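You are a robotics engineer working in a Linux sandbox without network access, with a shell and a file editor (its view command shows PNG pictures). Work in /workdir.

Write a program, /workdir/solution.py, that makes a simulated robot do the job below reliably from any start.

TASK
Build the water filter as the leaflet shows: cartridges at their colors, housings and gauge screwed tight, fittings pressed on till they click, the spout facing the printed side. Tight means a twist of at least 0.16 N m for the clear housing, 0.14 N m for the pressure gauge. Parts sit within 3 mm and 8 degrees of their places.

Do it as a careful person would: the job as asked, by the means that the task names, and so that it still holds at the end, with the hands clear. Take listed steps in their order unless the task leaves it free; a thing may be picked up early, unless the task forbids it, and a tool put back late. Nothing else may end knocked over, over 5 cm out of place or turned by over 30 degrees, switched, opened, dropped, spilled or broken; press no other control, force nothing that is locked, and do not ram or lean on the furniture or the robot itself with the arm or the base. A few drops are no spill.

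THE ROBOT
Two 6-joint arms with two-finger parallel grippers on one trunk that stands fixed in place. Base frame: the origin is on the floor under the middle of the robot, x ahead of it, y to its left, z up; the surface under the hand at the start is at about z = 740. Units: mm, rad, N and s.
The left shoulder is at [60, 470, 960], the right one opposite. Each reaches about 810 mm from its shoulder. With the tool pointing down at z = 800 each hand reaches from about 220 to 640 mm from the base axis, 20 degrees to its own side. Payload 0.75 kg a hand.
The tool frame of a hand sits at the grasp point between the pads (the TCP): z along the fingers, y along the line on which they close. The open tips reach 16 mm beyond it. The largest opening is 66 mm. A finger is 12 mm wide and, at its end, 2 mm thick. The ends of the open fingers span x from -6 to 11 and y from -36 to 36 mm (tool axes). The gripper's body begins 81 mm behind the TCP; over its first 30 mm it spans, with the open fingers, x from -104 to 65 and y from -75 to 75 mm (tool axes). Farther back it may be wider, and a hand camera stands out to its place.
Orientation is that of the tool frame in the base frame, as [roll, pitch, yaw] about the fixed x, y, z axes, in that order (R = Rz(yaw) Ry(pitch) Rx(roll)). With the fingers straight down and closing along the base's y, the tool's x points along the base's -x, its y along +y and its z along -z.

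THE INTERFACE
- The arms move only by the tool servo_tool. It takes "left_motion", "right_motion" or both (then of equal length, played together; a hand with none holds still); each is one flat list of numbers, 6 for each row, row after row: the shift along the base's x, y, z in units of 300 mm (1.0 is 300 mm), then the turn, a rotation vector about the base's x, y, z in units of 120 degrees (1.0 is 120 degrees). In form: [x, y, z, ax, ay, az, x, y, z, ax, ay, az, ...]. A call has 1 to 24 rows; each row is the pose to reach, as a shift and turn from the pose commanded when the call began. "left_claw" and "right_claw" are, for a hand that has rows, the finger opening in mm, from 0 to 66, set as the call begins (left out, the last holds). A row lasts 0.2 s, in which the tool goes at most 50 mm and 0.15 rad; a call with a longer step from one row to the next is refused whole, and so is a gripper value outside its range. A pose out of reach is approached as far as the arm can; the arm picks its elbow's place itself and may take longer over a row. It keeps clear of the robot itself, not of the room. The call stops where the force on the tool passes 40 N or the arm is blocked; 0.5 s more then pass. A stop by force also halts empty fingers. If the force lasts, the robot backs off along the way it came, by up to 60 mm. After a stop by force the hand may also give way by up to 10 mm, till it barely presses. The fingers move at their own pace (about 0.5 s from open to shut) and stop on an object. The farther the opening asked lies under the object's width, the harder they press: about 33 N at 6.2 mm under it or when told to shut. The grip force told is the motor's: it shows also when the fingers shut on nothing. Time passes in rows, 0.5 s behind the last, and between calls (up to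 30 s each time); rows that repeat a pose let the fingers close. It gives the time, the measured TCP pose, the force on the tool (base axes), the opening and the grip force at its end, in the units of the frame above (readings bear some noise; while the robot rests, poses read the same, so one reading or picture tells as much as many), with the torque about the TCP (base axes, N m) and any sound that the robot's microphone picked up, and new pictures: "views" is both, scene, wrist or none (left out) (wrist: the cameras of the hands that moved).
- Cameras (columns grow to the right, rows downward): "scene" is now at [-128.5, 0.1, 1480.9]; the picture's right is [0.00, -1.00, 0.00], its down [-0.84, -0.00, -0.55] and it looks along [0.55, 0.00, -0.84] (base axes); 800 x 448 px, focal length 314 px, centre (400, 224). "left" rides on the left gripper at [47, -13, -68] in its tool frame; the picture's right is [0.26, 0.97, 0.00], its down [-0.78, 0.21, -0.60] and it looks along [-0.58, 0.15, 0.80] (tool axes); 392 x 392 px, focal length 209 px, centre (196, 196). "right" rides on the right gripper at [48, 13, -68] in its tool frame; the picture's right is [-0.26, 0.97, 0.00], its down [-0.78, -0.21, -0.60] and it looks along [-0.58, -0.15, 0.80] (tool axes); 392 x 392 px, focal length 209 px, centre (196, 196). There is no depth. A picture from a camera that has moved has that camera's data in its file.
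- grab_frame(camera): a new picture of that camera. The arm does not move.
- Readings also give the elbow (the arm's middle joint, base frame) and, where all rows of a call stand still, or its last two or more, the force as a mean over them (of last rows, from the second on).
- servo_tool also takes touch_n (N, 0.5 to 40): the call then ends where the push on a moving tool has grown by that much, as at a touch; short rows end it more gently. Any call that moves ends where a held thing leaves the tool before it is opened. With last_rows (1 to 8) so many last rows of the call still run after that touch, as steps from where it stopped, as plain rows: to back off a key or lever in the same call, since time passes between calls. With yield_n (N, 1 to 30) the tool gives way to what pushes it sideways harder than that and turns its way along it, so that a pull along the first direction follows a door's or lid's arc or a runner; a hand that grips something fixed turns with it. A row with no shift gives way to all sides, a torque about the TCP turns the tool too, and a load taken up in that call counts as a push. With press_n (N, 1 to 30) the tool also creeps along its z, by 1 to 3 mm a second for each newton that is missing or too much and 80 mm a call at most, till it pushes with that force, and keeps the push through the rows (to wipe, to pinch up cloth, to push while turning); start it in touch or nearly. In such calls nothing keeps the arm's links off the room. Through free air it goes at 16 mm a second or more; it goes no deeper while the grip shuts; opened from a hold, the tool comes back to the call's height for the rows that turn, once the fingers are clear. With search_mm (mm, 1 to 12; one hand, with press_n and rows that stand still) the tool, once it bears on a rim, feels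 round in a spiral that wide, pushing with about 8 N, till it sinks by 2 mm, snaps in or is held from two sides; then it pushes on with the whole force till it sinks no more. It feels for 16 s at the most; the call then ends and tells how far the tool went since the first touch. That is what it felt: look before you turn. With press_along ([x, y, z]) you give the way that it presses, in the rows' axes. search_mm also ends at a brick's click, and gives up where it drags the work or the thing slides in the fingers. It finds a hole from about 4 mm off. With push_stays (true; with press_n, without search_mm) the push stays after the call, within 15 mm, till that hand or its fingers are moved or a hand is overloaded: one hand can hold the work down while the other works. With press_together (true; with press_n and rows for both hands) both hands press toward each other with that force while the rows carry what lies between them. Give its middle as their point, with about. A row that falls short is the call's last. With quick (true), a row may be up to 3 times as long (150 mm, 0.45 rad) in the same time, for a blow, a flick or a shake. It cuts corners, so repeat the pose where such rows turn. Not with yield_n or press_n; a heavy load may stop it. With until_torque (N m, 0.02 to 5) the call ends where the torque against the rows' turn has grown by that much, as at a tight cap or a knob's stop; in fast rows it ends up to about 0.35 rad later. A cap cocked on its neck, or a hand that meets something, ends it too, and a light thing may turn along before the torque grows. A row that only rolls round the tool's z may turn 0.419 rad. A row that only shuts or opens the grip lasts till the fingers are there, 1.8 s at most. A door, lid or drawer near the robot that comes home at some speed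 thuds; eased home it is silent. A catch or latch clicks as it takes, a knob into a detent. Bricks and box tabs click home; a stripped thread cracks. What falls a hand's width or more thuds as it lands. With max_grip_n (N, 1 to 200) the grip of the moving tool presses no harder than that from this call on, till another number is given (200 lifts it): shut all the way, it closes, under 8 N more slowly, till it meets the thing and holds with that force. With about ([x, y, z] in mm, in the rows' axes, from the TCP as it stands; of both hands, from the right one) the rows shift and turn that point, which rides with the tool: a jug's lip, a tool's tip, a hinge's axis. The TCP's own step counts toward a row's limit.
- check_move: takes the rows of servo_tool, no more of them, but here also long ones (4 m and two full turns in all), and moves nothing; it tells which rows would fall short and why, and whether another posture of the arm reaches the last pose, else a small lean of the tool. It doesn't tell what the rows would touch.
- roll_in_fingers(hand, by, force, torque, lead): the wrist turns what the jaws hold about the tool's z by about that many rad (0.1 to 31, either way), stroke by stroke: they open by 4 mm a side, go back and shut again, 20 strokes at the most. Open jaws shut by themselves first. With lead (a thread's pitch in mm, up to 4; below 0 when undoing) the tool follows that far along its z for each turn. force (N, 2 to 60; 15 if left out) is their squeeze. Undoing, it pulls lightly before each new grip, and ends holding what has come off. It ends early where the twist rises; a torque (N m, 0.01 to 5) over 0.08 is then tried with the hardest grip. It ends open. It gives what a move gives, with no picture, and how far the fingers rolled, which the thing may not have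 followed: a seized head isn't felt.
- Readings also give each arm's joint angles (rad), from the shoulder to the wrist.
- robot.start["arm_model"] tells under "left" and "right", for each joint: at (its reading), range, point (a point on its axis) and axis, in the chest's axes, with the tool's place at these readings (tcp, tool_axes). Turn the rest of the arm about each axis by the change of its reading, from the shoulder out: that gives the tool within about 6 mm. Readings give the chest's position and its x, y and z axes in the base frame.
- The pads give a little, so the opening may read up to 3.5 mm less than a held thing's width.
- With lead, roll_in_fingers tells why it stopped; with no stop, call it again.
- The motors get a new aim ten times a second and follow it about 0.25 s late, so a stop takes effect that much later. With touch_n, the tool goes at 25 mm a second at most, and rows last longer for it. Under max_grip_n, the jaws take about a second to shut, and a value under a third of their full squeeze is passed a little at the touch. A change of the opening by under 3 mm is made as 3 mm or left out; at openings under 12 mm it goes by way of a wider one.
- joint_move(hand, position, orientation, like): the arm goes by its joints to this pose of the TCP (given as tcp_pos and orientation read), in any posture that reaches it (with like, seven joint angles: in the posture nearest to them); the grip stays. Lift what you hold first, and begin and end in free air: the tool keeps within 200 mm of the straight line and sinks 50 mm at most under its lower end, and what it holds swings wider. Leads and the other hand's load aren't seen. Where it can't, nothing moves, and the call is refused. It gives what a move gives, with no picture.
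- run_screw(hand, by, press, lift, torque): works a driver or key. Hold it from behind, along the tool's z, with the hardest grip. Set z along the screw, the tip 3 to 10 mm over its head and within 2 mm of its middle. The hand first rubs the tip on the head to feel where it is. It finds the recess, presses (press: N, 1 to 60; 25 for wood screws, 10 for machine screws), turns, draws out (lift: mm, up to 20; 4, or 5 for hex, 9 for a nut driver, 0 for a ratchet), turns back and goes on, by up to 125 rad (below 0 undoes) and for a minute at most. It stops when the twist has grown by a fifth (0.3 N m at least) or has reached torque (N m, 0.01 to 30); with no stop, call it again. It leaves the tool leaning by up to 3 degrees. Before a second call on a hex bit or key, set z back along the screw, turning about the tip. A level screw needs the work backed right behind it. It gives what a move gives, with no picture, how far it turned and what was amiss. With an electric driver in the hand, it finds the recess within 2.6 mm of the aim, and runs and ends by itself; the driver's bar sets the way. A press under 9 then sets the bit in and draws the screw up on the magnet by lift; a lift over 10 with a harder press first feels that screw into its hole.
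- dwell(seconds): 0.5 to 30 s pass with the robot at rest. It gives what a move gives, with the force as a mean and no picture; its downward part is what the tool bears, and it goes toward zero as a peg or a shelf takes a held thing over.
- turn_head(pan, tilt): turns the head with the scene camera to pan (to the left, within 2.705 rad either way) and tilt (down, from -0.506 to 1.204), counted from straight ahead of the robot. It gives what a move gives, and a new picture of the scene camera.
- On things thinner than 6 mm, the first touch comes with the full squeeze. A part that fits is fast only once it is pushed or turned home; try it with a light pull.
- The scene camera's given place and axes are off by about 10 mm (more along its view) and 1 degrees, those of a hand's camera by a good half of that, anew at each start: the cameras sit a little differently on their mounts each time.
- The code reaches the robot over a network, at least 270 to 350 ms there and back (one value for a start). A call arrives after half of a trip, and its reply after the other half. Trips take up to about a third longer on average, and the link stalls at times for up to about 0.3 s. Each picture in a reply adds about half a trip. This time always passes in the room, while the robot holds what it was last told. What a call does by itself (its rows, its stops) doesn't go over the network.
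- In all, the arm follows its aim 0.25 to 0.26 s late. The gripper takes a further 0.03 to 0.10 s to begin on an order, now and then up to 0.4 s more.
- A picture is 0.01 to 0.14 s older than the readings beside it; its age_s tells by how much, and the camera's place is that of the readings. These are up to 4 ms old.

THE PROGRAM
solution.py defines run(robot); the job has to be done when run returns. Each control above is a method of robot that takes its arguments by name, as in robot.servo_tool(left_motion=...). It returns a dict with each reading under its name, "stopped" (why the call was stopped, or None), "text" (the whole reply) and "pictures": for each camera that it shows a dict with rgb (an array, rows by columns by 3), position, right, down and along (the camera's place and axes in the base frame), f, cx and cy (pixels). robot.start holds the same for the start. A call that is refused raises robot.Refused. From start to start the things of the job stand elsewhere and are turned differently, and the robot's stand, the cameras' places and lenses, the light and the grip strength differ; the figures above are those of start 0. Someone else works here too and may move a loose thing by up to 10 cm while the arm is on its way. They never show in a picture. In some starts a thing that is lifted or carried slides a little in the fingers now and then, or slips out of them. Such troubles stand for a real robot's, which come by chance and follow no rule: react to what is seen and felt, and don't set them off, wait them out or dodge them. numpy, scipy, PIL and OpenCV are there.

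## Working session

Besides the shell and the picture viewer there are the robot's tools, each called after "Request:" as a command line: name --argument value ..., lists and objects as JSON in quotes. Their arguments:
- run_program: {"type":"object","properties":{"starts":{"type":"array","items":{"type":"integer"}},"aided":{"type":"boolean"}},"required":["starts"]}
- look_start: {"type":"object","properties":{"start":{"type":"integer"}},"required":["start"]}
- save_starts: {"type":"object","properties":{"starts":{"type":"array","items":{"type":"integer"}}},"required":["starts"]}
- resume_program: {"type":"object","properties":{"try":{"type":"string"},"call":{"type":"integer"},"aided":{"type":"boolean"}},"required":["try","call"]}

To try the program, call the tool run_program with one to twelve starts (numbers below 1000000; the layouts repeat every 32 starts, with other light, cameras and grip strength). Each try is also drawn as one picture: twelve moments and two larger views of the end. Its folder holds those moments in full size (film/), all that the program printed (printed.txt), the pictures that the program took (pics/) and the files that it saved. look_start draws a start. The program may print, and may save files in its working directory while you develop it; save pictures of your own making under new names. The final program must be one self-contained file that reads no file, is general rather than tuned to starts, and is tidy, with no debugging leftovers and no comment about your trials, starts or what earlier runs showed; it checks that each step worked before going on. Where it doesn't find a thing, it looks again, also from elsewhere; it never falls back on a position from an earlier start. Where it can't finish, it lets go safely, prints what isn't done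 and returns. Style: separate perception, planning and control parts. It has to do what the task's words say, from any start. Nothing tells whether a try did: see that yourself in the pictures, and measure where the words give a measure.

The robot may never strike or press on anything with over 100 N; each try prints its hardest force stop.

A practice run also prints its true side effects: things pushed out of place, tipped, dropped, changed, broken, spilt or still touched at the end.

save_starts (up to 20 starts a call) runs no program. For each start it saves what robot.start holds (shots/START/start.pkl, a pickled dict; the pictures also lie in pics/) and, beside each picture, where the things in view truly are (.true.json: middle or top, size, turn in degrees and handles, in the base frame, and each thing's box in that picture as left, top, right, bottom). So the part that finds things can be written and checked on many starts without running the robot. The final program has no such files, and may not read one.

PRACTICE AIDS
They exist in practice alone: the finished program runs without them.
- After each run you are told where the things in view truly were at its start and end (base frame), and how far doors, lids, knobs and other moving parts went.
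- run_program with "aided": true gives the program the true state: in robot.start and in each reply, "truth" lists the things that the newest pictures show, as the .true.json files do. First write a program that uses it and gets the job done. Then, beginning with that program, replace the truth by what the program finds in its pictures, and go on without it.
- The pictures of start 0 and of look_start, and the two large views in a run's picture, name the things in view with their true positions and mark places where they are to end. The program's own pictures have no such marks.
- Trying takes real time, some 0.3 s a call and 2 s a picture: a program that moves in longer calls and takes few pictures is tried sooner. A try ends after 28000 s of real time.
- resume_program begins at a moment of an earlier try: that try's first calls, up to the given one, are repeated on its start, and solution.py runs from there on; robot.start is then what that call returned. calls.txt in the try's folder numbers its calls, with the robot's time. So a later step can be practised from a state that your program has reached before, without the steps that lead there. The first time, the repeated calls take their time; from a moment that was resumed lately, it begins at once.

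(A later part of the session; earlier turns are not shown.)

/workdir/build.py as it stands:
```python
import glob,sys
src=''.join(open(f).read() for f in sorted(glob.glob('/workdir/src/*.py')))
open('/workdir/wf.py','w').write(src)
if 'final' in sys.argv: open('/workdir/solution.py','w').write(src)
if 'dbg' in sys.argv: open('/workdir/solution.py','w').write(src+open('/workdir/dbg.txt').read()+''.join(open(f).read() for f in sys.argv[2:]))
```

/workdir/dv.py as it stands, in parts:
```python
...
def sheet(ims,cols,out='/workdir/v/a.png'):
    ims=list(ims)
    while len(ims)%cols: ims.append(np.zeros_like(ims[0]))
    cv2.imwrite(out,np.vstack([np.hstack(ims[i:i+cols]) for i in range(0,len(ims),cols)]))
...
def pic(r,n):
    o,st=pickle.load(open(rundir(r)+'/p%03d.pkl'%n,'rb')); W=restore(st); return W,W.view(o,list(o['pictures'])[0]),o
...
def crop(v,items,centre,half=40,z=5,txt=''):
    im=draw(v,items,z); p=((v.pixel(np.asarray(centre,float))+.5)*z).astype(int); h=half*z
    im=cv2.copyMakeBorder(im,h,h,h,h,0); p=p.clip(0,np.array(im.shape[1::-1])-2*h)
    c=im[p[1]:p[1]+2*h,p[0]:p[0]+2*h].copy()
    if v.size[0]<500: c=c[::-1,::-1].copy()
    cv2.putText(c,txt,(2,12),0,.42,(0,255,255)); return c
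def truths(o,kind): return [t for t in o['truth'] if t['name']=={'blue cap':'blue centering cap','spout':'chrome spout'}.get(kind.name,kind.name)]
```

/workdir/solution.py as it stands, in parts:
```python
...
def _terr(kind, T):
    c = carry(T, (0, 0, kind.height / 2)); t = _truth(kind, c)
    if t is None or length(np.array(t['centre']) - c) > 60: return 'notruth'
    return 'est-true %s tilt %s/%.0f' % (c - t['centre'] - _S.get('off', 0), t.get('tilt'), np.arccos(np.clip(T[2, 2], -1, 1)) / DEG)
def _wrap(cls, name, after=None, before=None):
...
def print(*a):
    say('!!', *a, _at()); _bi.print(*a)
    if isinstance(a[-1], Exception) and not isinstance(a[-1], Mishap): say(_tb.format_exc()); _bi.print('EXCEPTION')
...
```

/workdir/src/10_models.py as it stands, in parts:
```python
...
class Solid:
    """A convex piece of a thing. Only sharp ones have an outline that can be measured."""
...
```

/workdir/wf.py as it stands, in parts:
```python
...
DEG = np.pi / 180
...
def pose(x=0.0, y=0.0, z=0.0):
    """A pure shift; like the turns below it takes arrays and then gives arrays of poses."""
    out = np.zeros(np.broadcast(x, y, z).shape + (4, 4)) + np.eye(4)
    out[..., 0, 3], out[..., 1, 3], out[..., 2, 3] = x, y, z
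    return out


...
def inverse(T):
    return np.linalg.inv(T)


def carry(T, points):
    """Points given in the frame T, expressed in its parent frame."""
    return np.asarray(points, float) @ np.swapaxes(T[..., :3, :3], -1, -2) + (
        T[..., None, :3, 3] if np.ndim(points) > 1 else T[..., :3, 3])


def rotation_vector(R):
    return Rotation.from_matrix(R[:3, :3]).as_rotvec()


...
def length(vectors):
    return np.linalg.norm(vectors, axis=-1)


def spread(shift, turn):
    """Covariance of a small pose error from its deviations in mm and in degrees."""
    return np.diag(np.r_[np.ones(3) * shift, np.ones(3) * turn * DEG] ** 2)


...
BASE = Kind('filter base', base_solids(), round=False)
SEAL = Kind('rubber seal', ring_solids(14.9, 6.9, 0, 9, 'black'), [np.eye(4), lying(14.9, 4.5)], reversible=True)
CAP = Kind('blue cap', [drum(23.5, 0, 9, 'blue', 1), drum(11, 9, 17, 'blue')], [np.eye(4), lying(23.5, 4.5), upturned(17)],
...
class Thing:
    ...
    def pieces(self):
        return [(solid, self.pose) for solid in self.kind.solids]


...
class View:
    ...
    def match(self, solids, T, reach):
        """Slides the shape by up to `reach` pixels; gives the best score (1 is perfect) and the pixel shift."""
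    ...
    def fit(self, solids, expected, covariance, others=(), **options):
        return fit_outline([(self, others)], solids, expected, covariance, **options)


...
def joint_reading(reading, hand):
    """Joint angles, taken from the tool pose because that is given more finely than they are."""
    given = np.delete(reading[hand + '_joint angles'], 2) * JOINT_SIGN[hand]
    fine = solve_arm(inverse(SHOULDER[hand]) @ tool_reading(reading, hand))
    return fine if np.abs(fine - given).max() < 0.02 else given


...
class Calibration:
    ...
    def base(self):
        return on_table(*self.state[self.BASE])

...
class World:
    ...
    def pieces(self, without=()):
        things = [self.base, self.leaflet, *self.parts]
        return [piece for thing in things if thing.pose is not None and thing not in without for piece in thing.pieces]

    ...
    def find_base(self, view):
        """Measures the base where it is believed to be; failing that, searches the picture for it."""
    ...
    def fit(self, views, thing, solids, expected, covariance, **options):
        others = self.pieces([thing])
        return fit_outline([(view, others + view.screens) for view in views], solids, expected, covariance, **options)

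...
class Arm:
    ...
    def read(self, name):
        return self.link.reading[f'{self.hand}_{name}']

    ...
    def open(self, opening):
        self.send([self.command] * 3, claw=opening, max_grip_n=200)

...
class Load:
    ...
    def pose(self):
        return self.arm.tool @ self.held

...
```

View /workdir/v/a.png

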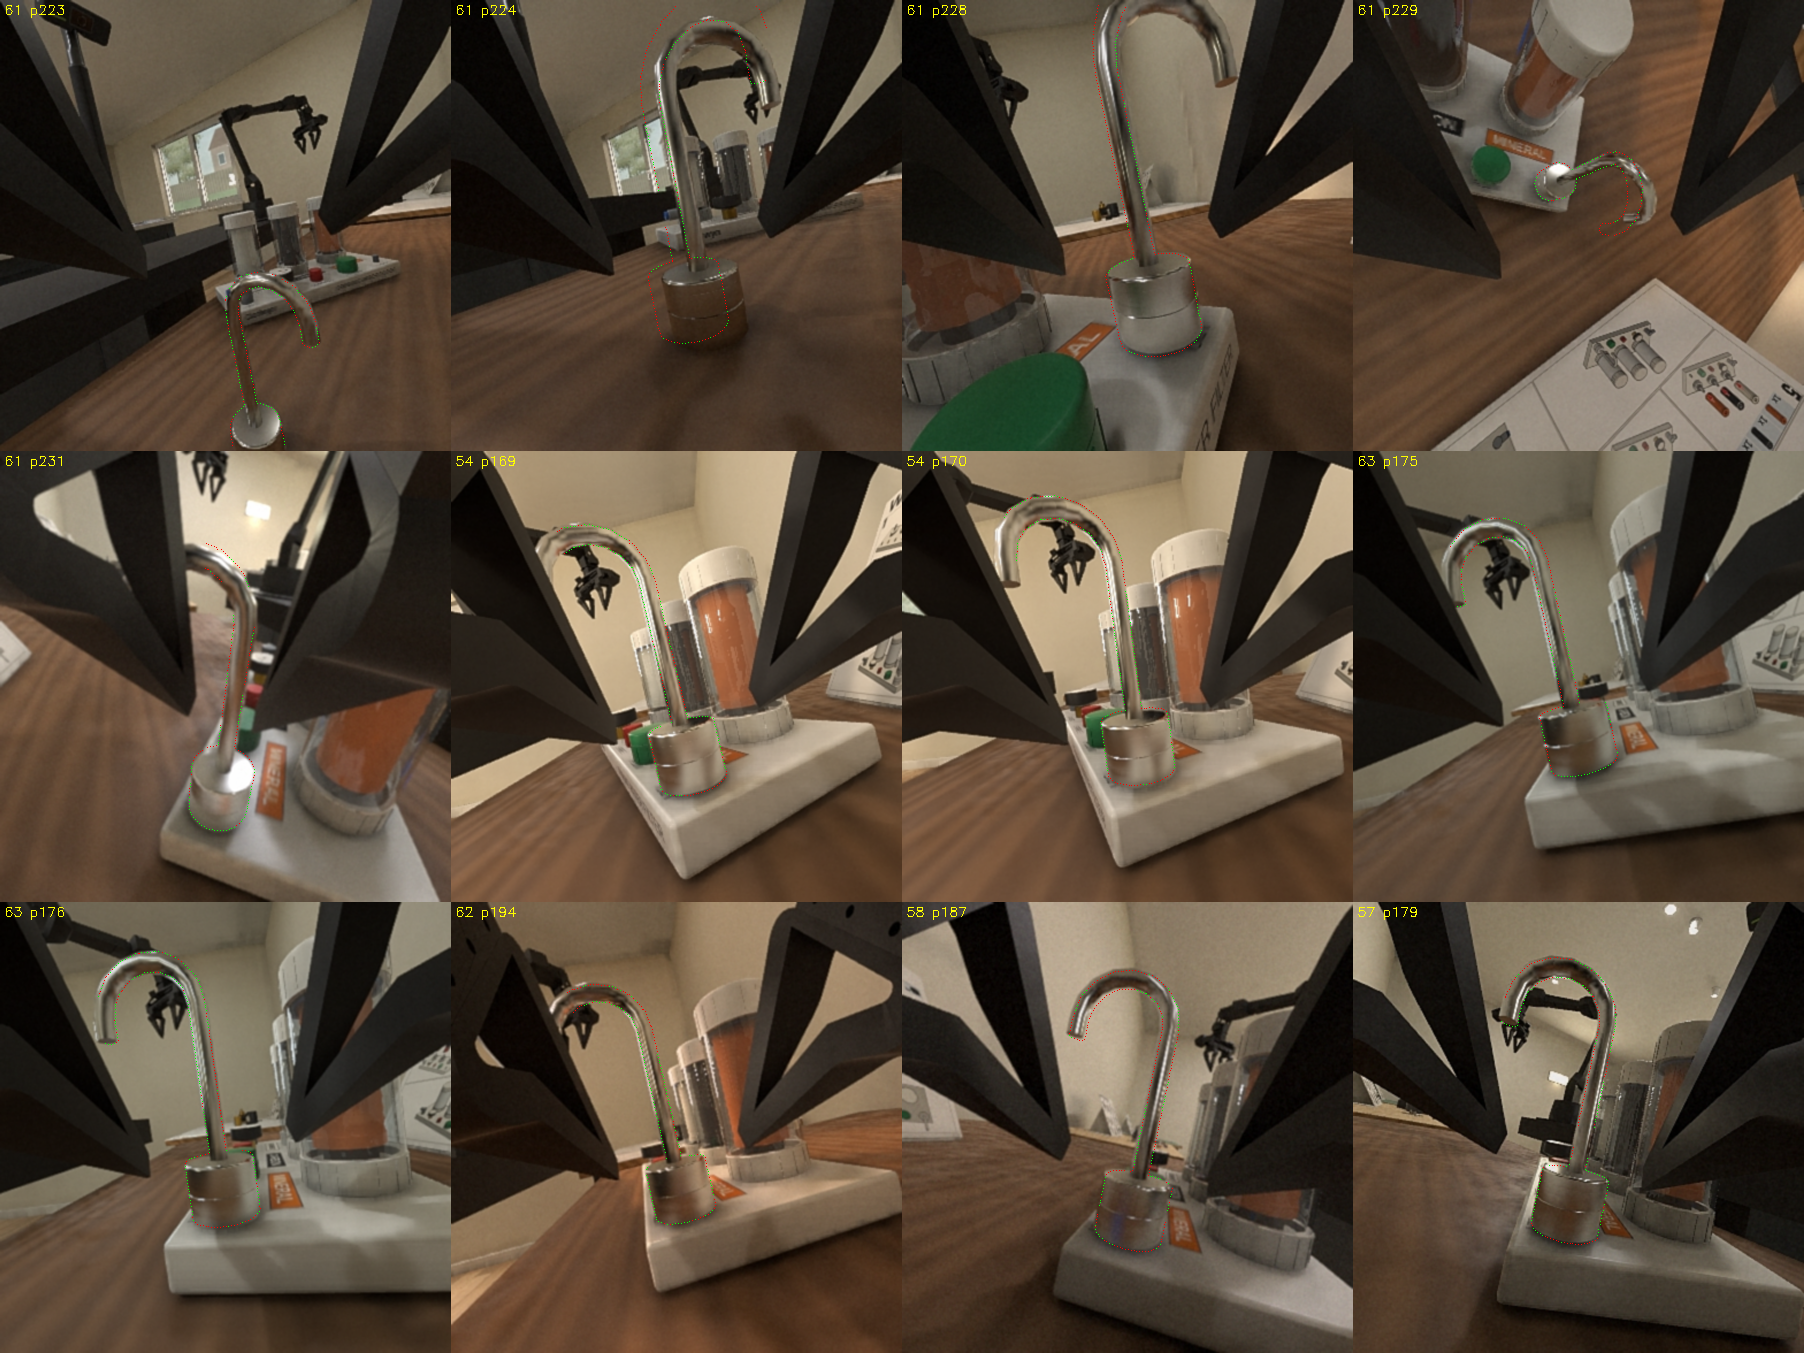

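```bash
cd /workdir; for s in 51 52 54 56 57 58 61 62 63; do echo "== $s"; awk '/STEP rubber seal/{f=1} /STEP white/{f=0} f' runs/038_start$s/t.txt | grep -E "held|enter|glide left [1-9]|Mishap|gripped|pick" | sed -E 's/ +/ /g; s/rubber seal //; s/ q \[.*//; s/err \[.*//; s/\[[0-9]+ p[0-9]+ [0-9]+s\]//; s/cost.*lean/lean/; s/to \[.*\]//; s/share //; s/est-true//' | awk '/pick/{printf "\n"} {printf "%s |", $0}' | sed -E 's/held (p[0-9]+) ([0-9.]+) (n[0-9]+) \[[^]]*\]/\1 \2 \3/g' | cut -c1-520; echo; done
```

```text
== 51

 pick left lean 0>0  rest None  | gripped w 28.4  | p67 0.85 n78  [ 0. 0.4 -1.6] tilt 0/0 | enter left 0.3 [-0.8 -0.1 3.7 0. 0.1 -0.2] F -1.1 | p68 0.99 n67  [-0.5 0.8 -1.5] tilt 1/0 |
 pick left lean 10>10  rest None  | gripped w 28.6  | p73 0.99 n92  [ 0.2 -0. -2.1] tilt 1/3 | enter left 0.1 [ 0.5 1.1 3.9 -0.3 -0.2 0.1] F 0.6 | p74 0.97 n83  [ 0. 0.5 -1.6] tilt 2/0 |
 pick left lean 20>20  rest None  |!! Mishap: the is not where it was  |
 pick left lean 10>10  rest None  | gripped w 27.5  | p84 0.91 n85  [ 0.6 -0.4 -2.2] tilt 0/0 | enter left -1.4 [-0.2 -0.2 5.4 -0.5 -0.2 0. ] F -0.5 | p85 0.96 n79  [ 0.3 -0.2 -1.9] tilt 1/1 |

== 52

 pick left lean 0>0  rest None  | gripped w 28.4  | p82 0.98 n89  [ 0.2 0.9 -0.7] tilt 0/0 | enter left -1.7 [-0. -0.2 5.7 -0.3 -0.2 -0.2] F -1.5 | p83 0.97 n75  [ 0.4 0.9 -1.3] tilt 0/0 |
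 pick left lean 0>0  rest None  | gripped w 27.0  | p88 0.98 n82  [ 0.5 -0.3 -2. ] tilt 3/0 | enter left 0.3 [ 0.6 0.7 3.7 -0.2 -0. 0. ] F 1.0 | p89 0.97 n69  [ 0.8 -0. -0.7] tilt 2/0 |
 pick left lean 10>10  rest None  | gripped w 28.6  | p94 0.97 n101  [-0.6 0.2 -0.6] tilt 0/0 | enter left -0.7 [ 0.1 1.3 4.7 -0.3 0.2 -0. ] F 3.3 | p95 0.96 n78  [-0.3 0.1 -0.4] tilt 6/6 |

== 54

 pick left lean 0>0  rest None  | gripped w 26.7  | p77 0.86 n56  [ 0.8 0.3 -0.2] tilt 0/0 | enter left 1.0 [ 0.2 -0.6 3. 0. -0.4 -0.2] F 5.4 | p78 0.94 n49  [ 1. 0. -0.1] tilt 1/0 |
 pick left lean 10>10  rest None  | gripped w 27.9  | p83 0.93 n71  [ 0.3 0.1 -0.4] tilt 0/0 | enter left 0.2 [ 1.3 -0.7 3.8 -0.4 -0.2 0. ] F 2.0 | p84 0.97 n62  [ 0.8 -0.1 -0.6] tilt 6/5 |
 pick left lean 10>10  rest None  | gripped w 27.0  | p89 0.95 n60  [-0.7 -0.6 -1.5] tilt 0/1 | enter left 0.3 [ 0.7 -0.3 3.7 0. -0.2 0.1] F -2.3 | p90 0.98 n50  [-0.2 -0.1 -1.4] tilt 1/1 |

== 56

 pick left lean 10>10  rest None  | gripped w 27.0  | p73 0.99 n79  [ 1.8 -2.8 -3.8] tilt 0/4 | enter left -2.6 [-0.1 -0.9 6.6 -0. 0.1 0.1] F -3.4 | glide left 19.7 [ -0.4 1.2 -19.7 -0.3 -0.3 -0. ] F 4.4  | p74 0.93 n65  [ 0.6 -1.7 -2.1] tilt 9/9 | p75 0.84 n71  [ 0.5 -1.7 -1.5] tilt 8/8 | p76 0.95 n84  [-1.1 1.8 0.5] tilt 1/0 | glide left 2.4 [ 0.4 -0.6 -2.4 -0.2 -0.3 0. ] F 4.2  |!! Mishap: a pose is out of reach  |
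 pick left lean 10>10  rest None  | gripped w 27.6  | p80 0.97 n91  [-0.5 0.1 -2.4] tilt 0/1 | enter left -0.1 [-0.5 0.1 4.1 -0. 0. -0.2] F 0.6 | glide left 14.1 [ 0.4 0.2 -14.1 -0.3 -0.2 0.2] F 5.1  | p81 0.87 n71  [-1.1 0.1 -1.6] tilt 11/0 | p82 0.97 n91  [ 0.2 0.2 -1.1] tilt 7/7 | enter left 1.4 [-0.6 1. 2.6 0.2 -0. -0. ] F 4.3 | glide left 24.1 [ -0.5 1. -24.1 0.2 -0. -0. ] F 5.5  | p83 0.93 n78  [ 0.7 -0.6 -0.3] tilt 3/0 | p84 0.92 n88  [ 0.7 -0.7 -1.1] tilt 3/1 | enter left -1.0 [ 0.4 -0.9 5. -0.1 0. -0.1] F 
 pick left lean 0>0  rest None  | gripped w 27.2  | p90 0.97 n66  [ 1.5 -1.3 -3.3] tilt 0/4 | enter left 0.3 [ 1. -0.7 3.7 -0.5 -0.4 0. ] F 2.4 | p91 0.98 n58  [ 0.9 -1. -2. ] tilt 1/0 |
 pick left lean 10>10  rest None  | gripped w 27.9  | p96 0.97 n73  [ 1.4 -2.2 -3.3] tilt 0/5 | enter left 0.4 [-0.2 -0.1 3.6 -0.2 -0.2 0.2] F 0.9 | glide left 9.1 [-1.4 0.8 -9.1 0.2 0.5 0.4] F 4.9  | p97 0.97 n74  [ 0.2 -1.3 -1.8] tilt 5/4 |

== 57

 pick left lean 0>0  rest None  | gripped w 28.1  | p70 0.94 n89  [ 0.8 -0.7 -1.1] tilt 0/1 | enter left 0.5 [ 0.4 -0.8 3.5 -0.2 -0.3 0.2] F 0.2 | p71 0.96 n70  [ 0.5 -0.3 -0.6] tilt 0/0 |
 pick left lean 0>0  rest None  | gripped w 27.3  | p76 0.92 n67  [-0. -0.5 -1.5] tilt 0/0 | enter left 0.4 [ 0.6 0. 3.6 -0.1 -0.3 0.3] F -0.7 | p77 1.00 n71  [ 0.4 -0.9 -1.1] tilt 0/0 |
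 pick left lean 10>10  rest None  | gripped w 28.1  | p82 0.88 n71  [ 1.1 -0.9 -1.3] tilt 1/0 | enter left -1.2 [ 2.3 -2.3 5.2 -0.5 -0.5 0. ] F 0.1 | STOP stopped in row 1 (left hand): the held thing left the tool; the commanded pose is now the  | held p83 FAIL  |!! Mishap: stopped in row 1 (left hand): the held thing left the tool; the commanded pose is now the measured one  |
 pick left lean 10>10  rest None  | gripped w 28.5  | p87 0.88 n77  [ 0.3 -0.5 -1.4] tilt 0/0 | enter left 0.5 [ 1.4 -0.3 3.5 -0.1 -0.2 0.1] F 2.5 | glide left 22.9 [ 0.7 -0.3 -22.9 -0.2 -0.1 0.2] F 4.4  | p88 0.85 n71  [ 0.4 -0.3 0.5] tilt 6/1 | p89 0.98 n82  [ 0.1 -0.4 -0.9] tilt 7/8 | enter left 0.7 [-1. 0.3 3.3 -0.1 -0.1 0.2] F 4.3 | p90 0.92 n65  [ 0.9 -0.5 -1.1] tilt 4/1 |

== 58

 pick right lean 0>0  rest None  | gripped w 28.4  | p76 0.91 n83  [-0.3 0.7 -2.5] tilt 0/2 | enter left -0.8 [ 0.4 2.8 4.8 0.6 -0.5 0.3] F 0.2 | p77 0.97 n72  [-0.9 0.4 -1. ] tilt 9/7 |
 pick left lean 0>0  rest None  | gripped w 28.4  | p82 0.86 n74  [ 0.1 -0.5 -1.9] tilt 0/0 | enter left 0.4 [-0.1 -1. 3.6 0. 0.1 -0.1] F 1.0 | glide left 18.6 [ 0.6 -1.1 -18.6 -0.4 -0.3 -0.1] F 4.7  | p83 0.89 n67  [ 0.5 0.5 -0.2] tilt 26/4 | p84 0.93 n95  [-0.2 0.1 -1.2] tilt 25/27 |!! Mishap: a pose is out of reach  |
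 pick left lean 1>30  rest 0  | gripped w 28.6  | p93 0.99 n98  [ 1.4 0.4 -0.9] tilt 178/0 | glide left 1.0 [-0.1 -0.1 -1. -0.1 -0.1 0.2] F 4.6  |
 pick left lean 10>10  rest None  | gripped w 28.6  | p97 0.96 n65  [-0.3 0.3 -0.1] tilt 180/0 | enter left 0.5 [ 0.9 0.5 3.5 -0. -0.1 0. ] F 1.0 | p98 0.89 n68  [ 0.3 1.1 -0.6] tilt 175/0 |
 pick left lean 10>10  rest None  | gripped w 27.9  | p103 1.00 n80  [ 1.5 -1.1 -3.2] tilt 0/5 | enter left 0.4 [ 0.1 1.4 3.6 -0. -0.2 0. ] F 0.8 | glide left 14.9 [ -1.1 1.1 -14.9 0.3 0.2 0.1] F 4.7  | p104 0.94 n80  [ 0.6 0.5 -0.8] tilt 12/5 | p105 0.94 n83  [ 0.4 0.5 -0.7] tilt 12/15 | enter left 0.2 [-0.4 0.2 3.8 -0.1 -0. 0.1] F -1.0 | p106 0.99 n71  [-0.1 0.7 -1.6] tilt 4/0 |

== 61

 pick left lean 0>0  rest None  | gripped w 28.1  | p72 0.93 n82  [ 1.6 -0.8 -4.2] tilt 0/7 | enter left -4.8 [ 1. -1. 8.8 -0.1 -0.1 -0. ] F -3.0 | glide left 15.1 [ -0.6 0.9 -15.1 -0.1 -0. 0.1] F 5.9  | p73 0.93 n76  [ 0.3 -0.5 -0.9] tilt 24/3 | p74 0.95 n93  [ 0.3 -0.8 -1.2] tilt 23/25 | p75 1.00 n61  [-3.8 3.4 0.3] tilt 88/86 | glide left 3.1 [ 0.5 -0.3 -3.1 -0.2 -0.4 -0.1] F 14.8  |!! Mishap: a pose is out of reach  |
 pick left lean 10>10  rest None  | gripped w 28.3  | p79 0.91 n85  [ 1.9 -2.8 -3.6] tilt 0/5 | enter left 0.3 [ 0.1 -0.2 3.7 -0.1 -0.2 -0.2] F 1.5 | glide left 14.9 [ -0.9 0.1 -14.9 -0.4 -0.2 -0.3] F 5.2  | p80 0.86 n76  [ 1. -1.3 -1.3] tilt 27/8 | p81 0.97 n101  [ 0.6 -1.3 -1.3] tilt 27/29 |!! Mishap: a pose is out of reach  |
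 pick right lean 11>20  rest 0  | gripped w 27.8  | p101 0.80 n80  [ 0.1 -0.1 0.1] tilt 177/0 | glide left 1.0 [-1. -0.5 -1. 0. 0. 0.3] F 7.7  |
 pick right lean 10>10  rest None  | gripped w 28.1  | p105 0.99 n87  [ 1.1 0.7 -1.7] tilt 180/3 | enter left -0.2 [-1. -0.1 4.2 0.2 -0. 0.1] F 0.0 | p106 0.93 n65  [ 0.6 0.1 -1.3] tilt 179/0 |
 pick left lean 10>10  rest None  | gripped w 43.9  |!! Mishap: the fingers missed the  |
 pick left lean 10>10  rest None  | gripped w 28.1  | p116 0.98 n52 notruth | enter left 0.0 [ 0.7 -1.1 4. -0.4 -0.3 0.1] F 0.6 | p117 0.86 n51  [ 0.2 -1.2 -1.8] tilt 3/1 |
 pick left lean 40>50  rest 0  | gripped w 28.6  | p122 0.81 n52  [-5.1 1.7 0.5] tilt 3/2 | glide left 2.3 [-1.5 -0.3 -2.3 -0.1 0.2 0.1] F 4.8  |
 pick left lean 0>0  rest None  | gripped w 27.3  | p126 0.79 n72  [ 0.9 -0.8 -4. ] tilt 1/4 | enter left 0.1 [ 0.2 0.4 3.9 -0.2 -0.5 -0.2] F -0.9 | p127 0.93 n62  [ 1. -0. -3.1] tilt 5/0 |

== 62

 pick left lean 0>0  rest None  | gripped w 28.1  | p83 0.97 n89  [ 0.9 -0.6 -0.7] tilt 0/0 | enter left -1.2 [ 2.7 -0.7 5.2 -0.4 -0.6 0.1] F 2.0 | p84 0.95 n71  [ 0.1 -0.2 -1. ] tilt 7/5 |
 pick left lean 10>10  rest None  | gripped w 28.4  | p89 0.98 n90  [ 1.2 -1. -2.5] tilt 1/3 | enter left -0.2 [-1.5 0.8 4.2 0. -0.1 0. ] F -0.6 | p90 0.96 n70  [ 0.3 -0.6 -1.5] tilt 0/0 |
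 pick left lean 50>50  rest 0  | gripped w 28.4  | p95 0.88 n56  [1.3 1.9 0.5] tilt 0/0 | glide left 2.8 [-1.4 0. -2.8 -0.1 0.3 0. ] F 3.3  |
 pick left lean 10>10  rest None  | gripped w 28.1  | p99 0.98 n89  [ 1.9 -1.3 -3.1] tilt 1/3 | enter left 0.4 [-0.6 -0.1 3.6 -0. 0. -0.2] F -0.5 | p100 0.96 n72  [ 1.4 -0.6 -1.8] tilt 2/0 |

== 63

 pick left lean 10>10  rest None  | gripped w 27.5  | p74 0.94 n78  [ 1.5 0.6 -3.8] tilt 0/4 | enter left 0.5 [ 1.8 0.1 3.5 -0.2 -0.4 0.3] F -0.1 | glide left 10.6 [ -2.1 0.3 -10.6 0.1 0.7 -0. ] F 4.0  | p75 0.96 n71  [ 0.1 0.5 -2.3] tilt 4/1 |
 pick left lean 0>0  rest None  | gripped w 28.2  | p80 0.97 n78  [ 1.2 0. -2.7] tilt 0/3 | enter left 0.5 [ 1.6 0.3 3.5 -0.3 -0.5 -0.1] F 0.9 | p81 0.97 n63  [ 0.3 0.7 -1.6] tilt 7/5 |
 pick left lean 10>10  rest None  | gripped w 28.2  | p86 1.00 n83  [ 3. -0.7 -4. ] tilt 0/4 | enter left 0.3 [-0.1 2. 3.7 -0.1 -0.2 -0.3] F -0.4 | p87 0.98 n58  [ 1. -0.4 -2.1] tilt 6/5 |
```

```bash
cd /workdir; cat > t64.py <<'E'
from dv import *
def heldcase(r,n,kind):
    W,v,o=pic(r,n); hand=list(o['pictures'])[0]; q=joint_reading(o,hand); tool=W.calibration.tool(hand,q)
    t=min([t for t in W.parts if t.kind is kind and t.pose is not None],key=lambda t:length(t.pose[:3,3]-tool[:3,3]))
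    held=inverse(tool)@t.pose
    W.find_base(v); tool=W.calibration.tool(hand,q); t.pose=tool@held
    T=truths(o,kind); b=truths(o,BASE)
    tr=min(T,key=lambda x:length(np.array(x['centre'])-tool[:3,3])) if T else None
    off=np.r_[W.base.pose[:2,3]-b[0]['centre'][:2],0] if b else 0
    return W,v,o,t,tool,tr,off
if __name__=='__main__':
    ims=[]
    for r,n in [(56,73),(56,90),(61,72),(61,79),(63,86),(52,82),(54,83),(58,83)]:
        W,v,o,t,tool,tr,off=heldcase('038_start%d'%r,n,SEAL)
        c=np.array(tr['centre'])+off
        print(r,n,'belief-true',carry(t.pose,SEAL.middle)-c,tr['size'],tr['tilt'],o[list(o['pictures'])[0]+'_gripper_width'])
        ims.append(crop(v,[(SEAL.solids,pose(*(c-(0,0,4))),W.pieces([t])+v.screens)],c,55,4,'%d p%d'%(r,n)))
    sheet(ims,4)
E
python3 t64.py
```

```text
56 73 belief-true [ 0.52 -1.76 -0.96] [30.0, 29.0, 9.0] 0 27.0
56 90 belief-true [ 0.75 -0.95  0.08] [30.0, 29.0, 9.0] 0 27.2
61 72 belief-true [-0.25  0.08 -0.13] [30.0, 29.0, 9.0] 0 28.1
61 79 belief-true [ 0.28 -0.5   0.83] [30.0, 29.0, 9.0] 0 28.3
63 86 belief-true [ 0.39  0.46 -0.66] [30.0, 29.0, 9.0] 0 28.2
52 82 belief-true [-0.58  0.95  1.12] [30.0, 29.0, 9.0] 0 28.4
54 83 belief-true [-0.71  0.26  0.17] [30.0, 29.0, 9.0] 0 27.9
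58 83 belief-true [ 0.36  0.39 -2.82] [30.0, 29.0, 9.0] 26 28.6
```

View /workdir/v/a.png

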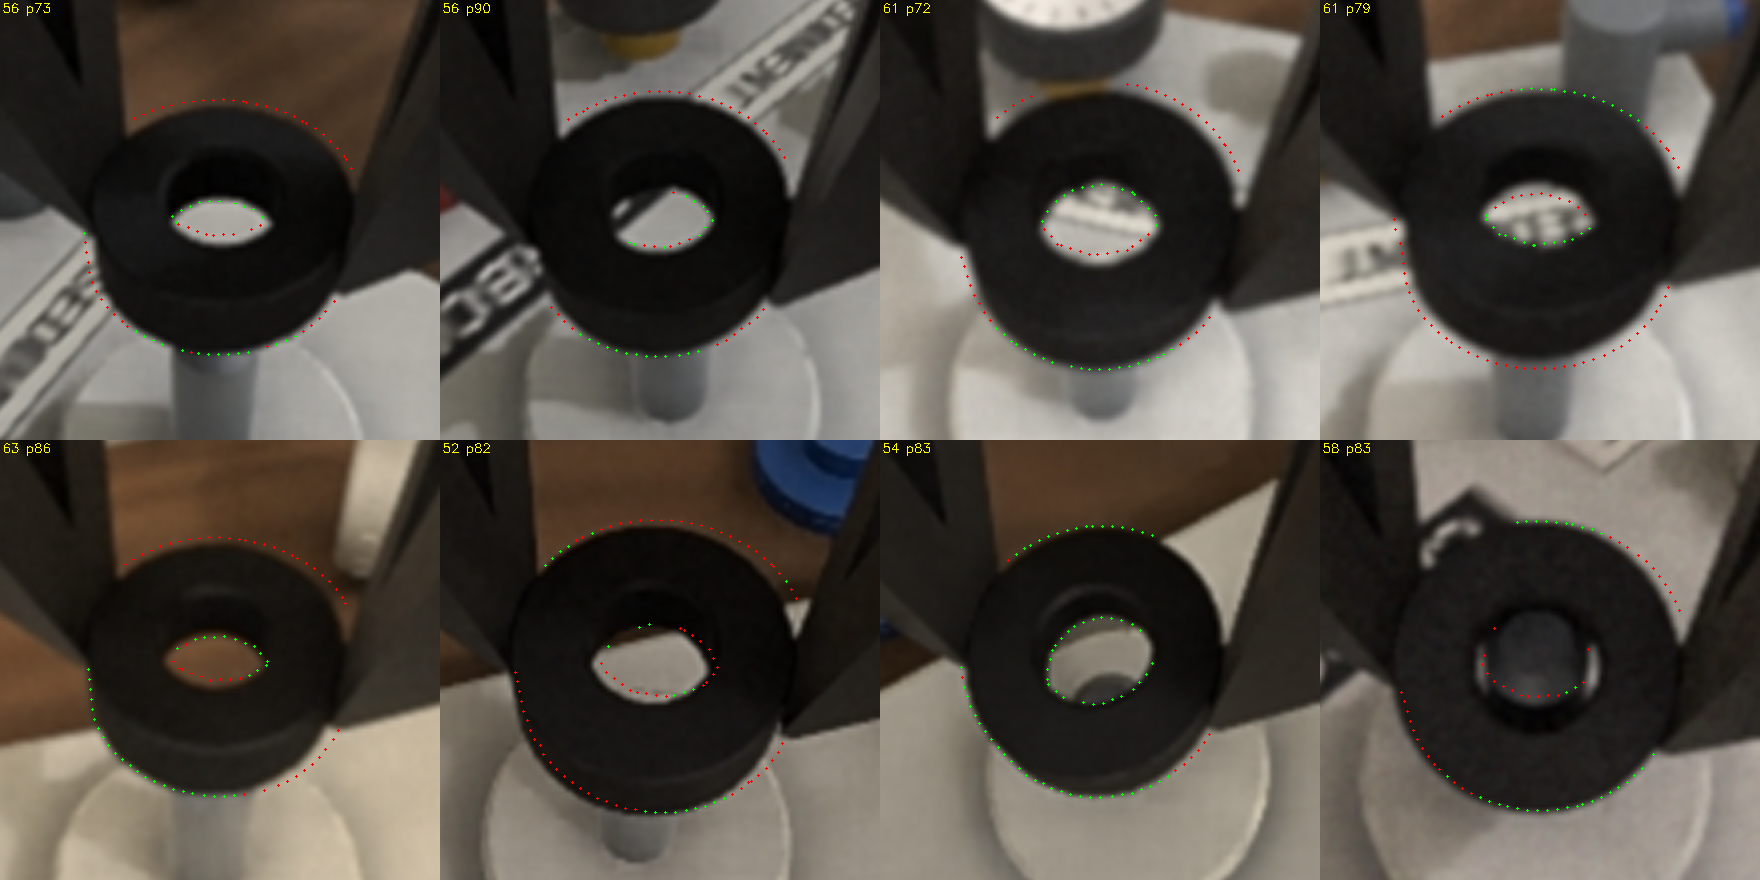

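```bash
cd /workdir; sed -n 1,75p src/10_models.py; cat > t65.py <<'E'
from t64 import *
import re
cases=[]
for d in sorted(glob.glob('runs/038_*')):
    r=d.split('/')[1]; L=open(d+'/t.txt').read().split('\n')
    for i,l in enumerate(L):
        m=re.match(r'\s*held p(\d+) rubber seal share',l)
        if m and 'base p'+m[1] in L[i-1] and 'gripped' in L[i-2]:
            c=heldcase(r,int(m[1]),SEAL)
            if c[5] and c[5]['tilt'] in (0,1,179,180): cases.append((r,int(m[1]),c))
print(len(cases))
def ring(outer,inner,h,b,bi,pieces=12):
    arcs=(np.arange(pieces)[:,None]+np.linspace(0,1,4))*2*np.pi/pieces
    prof=[(outer-b,0,0),(outer,b,0),(outer,h-b,0),(outer-b,h,0),(inner+bi,0,1),(inner,bi,1),(inner,h-bi,1),(inner+bi,h,1)]
    return [Solid(np.array([(r*np.cos(a),r*np.sin(a),z) for r,z,k in prof for a in (arc[[0,-1]] if k else arc)]),'black') for arc in arcs]
for P in [(14.9,6.9,9,0.01,0.01),(14.9,6.9,8,0.01,0.01),(14.9,7.1,8,.6,.6),(14.7,7.1,8,.6,.6),(14.9,7.1,8,1,1),(14.9,7.1,8,1,.3),(14.9,7.1,8.5,1,.6),(14.6,7.1,8,.3,.3)]:
    S=ring(*P); E=[];sh=[]
    for r,n,(W,v,o,t,tool,tr,off) in cases:
        c=np.array(tr['centre'])+off; T=pose(*(c-(0,0,P[2]/2)))
        f=W.fit([v],t,S,T,spread((2,2,2.5),(3,3,.01)))
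        e=tool[:3,:3].T@(carry(f.pose,(0,0,P[2]/2))-c); rv=tool[:3,:3].T@rotation_vector(f.pose@inverse(T))/DEG
        E.append(np.r_[e,rv[:2]]); sh.append(f.share)
    print(P,'mean',np.mean(E,0),'sd',np.std(E,0),'share %.3f'%np.mean(sh))
E
time python3 t65.py
```

```text
# ========================================================================================== models

SHOULDER = {'left': pose(60, 470, 960), 'right': pose(60, -470, 960)}
JOINT_SIGN = {'left': np.array([-1, 1, 1, -1, 1, -1]), 'right': np.ones(6)}
JOINT_LOW = np.array([-3.054, -1.815, 0.035, -3.054, -1.832, -3.054])
JOINT_HIGH = np.array([3.054, 1.2217, 3.106, 3.054, 2.199, 3.054])
ELBOW_OFFSET, LINK, HAND_LENGTH = 60.0, 300.0, 200.0
MAX_OPENING = 66.0


def links(q):
    """Frames of the six links and of the tool, seen from the shoulder."""
    q = np.moveaxis(np.asarray(q), -1, 0)
    waist = rot_z(q[0])
    upper = waist @ rot_y(q[1])
    fore = upper @ pose(ELBOW_OFFSET, 0, LINK) @ rot_y(q[2])
    roll = fore @ pose(z=LINK) @ rot_z(q[3])
    pitch = roll @ rot_y(q[4])
    hand = pitch @ rot_z(q[5])
    return waist, upper, fore, roll, pitch, hand, hand @ pose(z=HAND_LENGTH)


def forward(q):
    return links(q)[-1]


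def solve_arm(T):
    """Joint angles (elbow up, wrist bent down) for tool poses seen from the shoulder; NaN out of reach."""
    wrist = T[..., :3, 3] - HAND_LENGTH * T[..., :3, 2]
    upper, offset = np.hypot(ELBOW_OFFSET, LINK), np.arctan2(ELBOW_OFFSET, LINK)
    cosine = (length(wrist) ** 2 - upper ** 2 - LINK ** 2) / (2 * upper * LINK)
    bend = np.arccos(np.where(np.abs(cosine) <= 1, cosine, np.nan))
    q1 = np.arctan2(wrist[..., 1], wrist[..., 0])
    q2 = (np.arctan2(length(wrist[..., :2]), wrist[..., 2]) - offset
          - np.arctan2(LINK * np.sin(bend), upper + LINK * np.cos(bend)))
    q3 = bend + offset
    M = rot_y(-q2 - q3) @ rot_z(-q1) @ T
    return np.stack([q1, q2, q3, np.arctan2(M[..., 1, 2], M[..., 0, 2]), np.arccos(np.clip(M[..., 2, 2], -1, 1)),
                     np.arctan2(M[..., 2, 1], -M[..., 2, 0])], -1)


def joint_axes(q):
    frames = links(q)
    axes = np.array([F[:3, k] for F, k in zip(frames, (2, 1, 1, 2, 1, 2))])
    return axes, np.array([F[:3, 3] for F in frames[:6]]), frames


def jacobian(q, point=(0, 0, 0)):
    """Shift of a point of the tool, and turn of the tool, for each joint's motion."""
    axes, origins, frames = joint_axes(q)
    return np.vstack([np.cross(axes, carry(frames[-1], point) - origins).T, axes.T])


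def gravity_torques(q):
    axes, origins, frames = joint_axes(q)
    torques = np.zeros(6)
    for kg, link, centre in ((0.79, 1, (20, 0, 227)), (0.74, 2, (0, 0, 186)), (0.115, 4, (0, 0, 45)),
                             (0.75, 5, (-10, 0, 100))):
        moments = np.cross(carry(frames[link], centre) - origins, (0, 0, -9.81e-3 * kg))
        torques[:link + 1] += (axes * moments).sum(1)[:link + 1]
    return torques


@dataclass(eq=False)
class Solid:
    """A convex piece of a thing. Only sharp ones have an outline that can be measured."""
    vertices: np.ndarray
    material: str
    sharp: bool = True

    @cached_property
    def planes(self):
        return np.unique(ConvexHull(self.vertices).equations.round(5), axis=0)
30
(14.9, 6.9, 9, 0.01, 0.01) mean [-0.96  0.38  2.52 -0.01 -1.87] sd [0.71 0.49 0.95 0.59 0.9 ] share 0.932
(14.9, 6.9, 8, 0.01, 0.01) mean [-0.53  0.24  1.48  0.39 -1.45] sd [0.6  0.45 0.78 0.48 0.98] share 0.976
(14.9, 7.1, 8, 0.6, 0.6) mean [ 0.13  0.07 -0.09  1.02  0.52] sd [0.53 0.48 0.83 0.96 1.19] share 0.848
(14.7, 7.1, 8, 0.6, 0.6) mean [ 0.54  0.   -0.83  1.14  0.33] sd [0.54 0.52 0.77 1.   1.65] share 0.826
(14.9, 7.1, 8, 1, 1) mean [ 0.26  0.05 -0.49  0.91 -0.39] sd [0.51 0.49 0.8  1.08 1.85] share 0.703
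(14.9, 7.1, 8, 1, 0.3) mean [ 0.44 -0.01 -0.75  0.75 -0.2 ] sd [0.54 0.52 0.85 0.8  1.19] share 0.838
(14.9, 7.1, 8.5, 1, 0.6) mean [ 0.26  0.06 -0.33  0.85  0.12] sd [0.56 0.5  0.82 0.83 1.11] share 0.867
(14.6, 7.1, 8, 0.3, 0.3) mean [ 0.54 -0.   -0.69  1.16  0.42] sd [0.55 0.51 0.73 0.96 1.31] share 0.926
real	0m17.434s
user	0m17.366s
sys	0m0.093s
```

```bash
cd /workdir; sed -i 's/^for P in .*/for P in [(14.6,7.0,8,.01,.01),(14.7,7.1,8,.01,.01),(14.6,7.2,8,.01,.01),(14.7,7.1,7.5,.01,.01),(14.8,7.1,7.5,.01,.01),(14.8,7.0,7.2,.01,.01),(14.9,7.0,8,.5,.01),(14.9,7.1,8,.7,.01),(14.9,7.2,8,.5,.01)]:/' t65.py; python3 t65.py
```

```text
30
(14.6, 7.0, 8, 0.01, 0.01) mean [ 0.24  0.06 -0.    0.83 -0.58] sd [0.59 0.47 0.77 0.58 1.18] share 0.972
(14.7, 7.1, 8, 0.01, 0.01) mean [ 0.01  0.12  0.39  0.91 -0.21] sd [0.58 0.46 0.76 0.74 1.23] share 0.963
(14.6, 7.2, 8, 0.01, 0.01) mean [ 0.28  0.08 -0.13  1.18  0.39] sd [0.58 0.48 0.74 0.9  1.34] share 0.944
(14.7, 7.1, 7.5, 0.01, 0.01) mean [ 0.25  0.06 -0.15  1.08  0.27] sd [0.56 0.48 0.75 0.86 1.3 ] share 0.942
(14.8, 7.1, 7.5, 0.01, 0.01) mean [0.02 0.11 0.27 1.   0.21] sd [0.54 0.47 0.75 0.85 1.16] share 0.942
(14.8, 7.0, 7.2, 0.01, 0.01) mean [0.15 0.07 0.01 0.88 0.02] sd [0.54 0.47 0.76 0.78 1.16] share 0.935
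(14.9, 7.0, 8, 0.5, 0.01) mean [-0.06  0.11  0.43  0.54 -1.02] sd [0.55 0.47 0.77 0.52 1.09] share 0.949
(14.9, 7.1, 8, 0.7, 0.01) mean [ 0.17  0.06 -0.08  0.66 -0.51] sd [0.55 0.48 0.8  0.71 1.16] share 0.913
(14.9, 7.2, 8, 0.5, 0.01) mean [ 0.01  0.11  0.23  0.88 -0.01] sd [0.55 0.46 0.79 0.86 1.21] share 0.920
```

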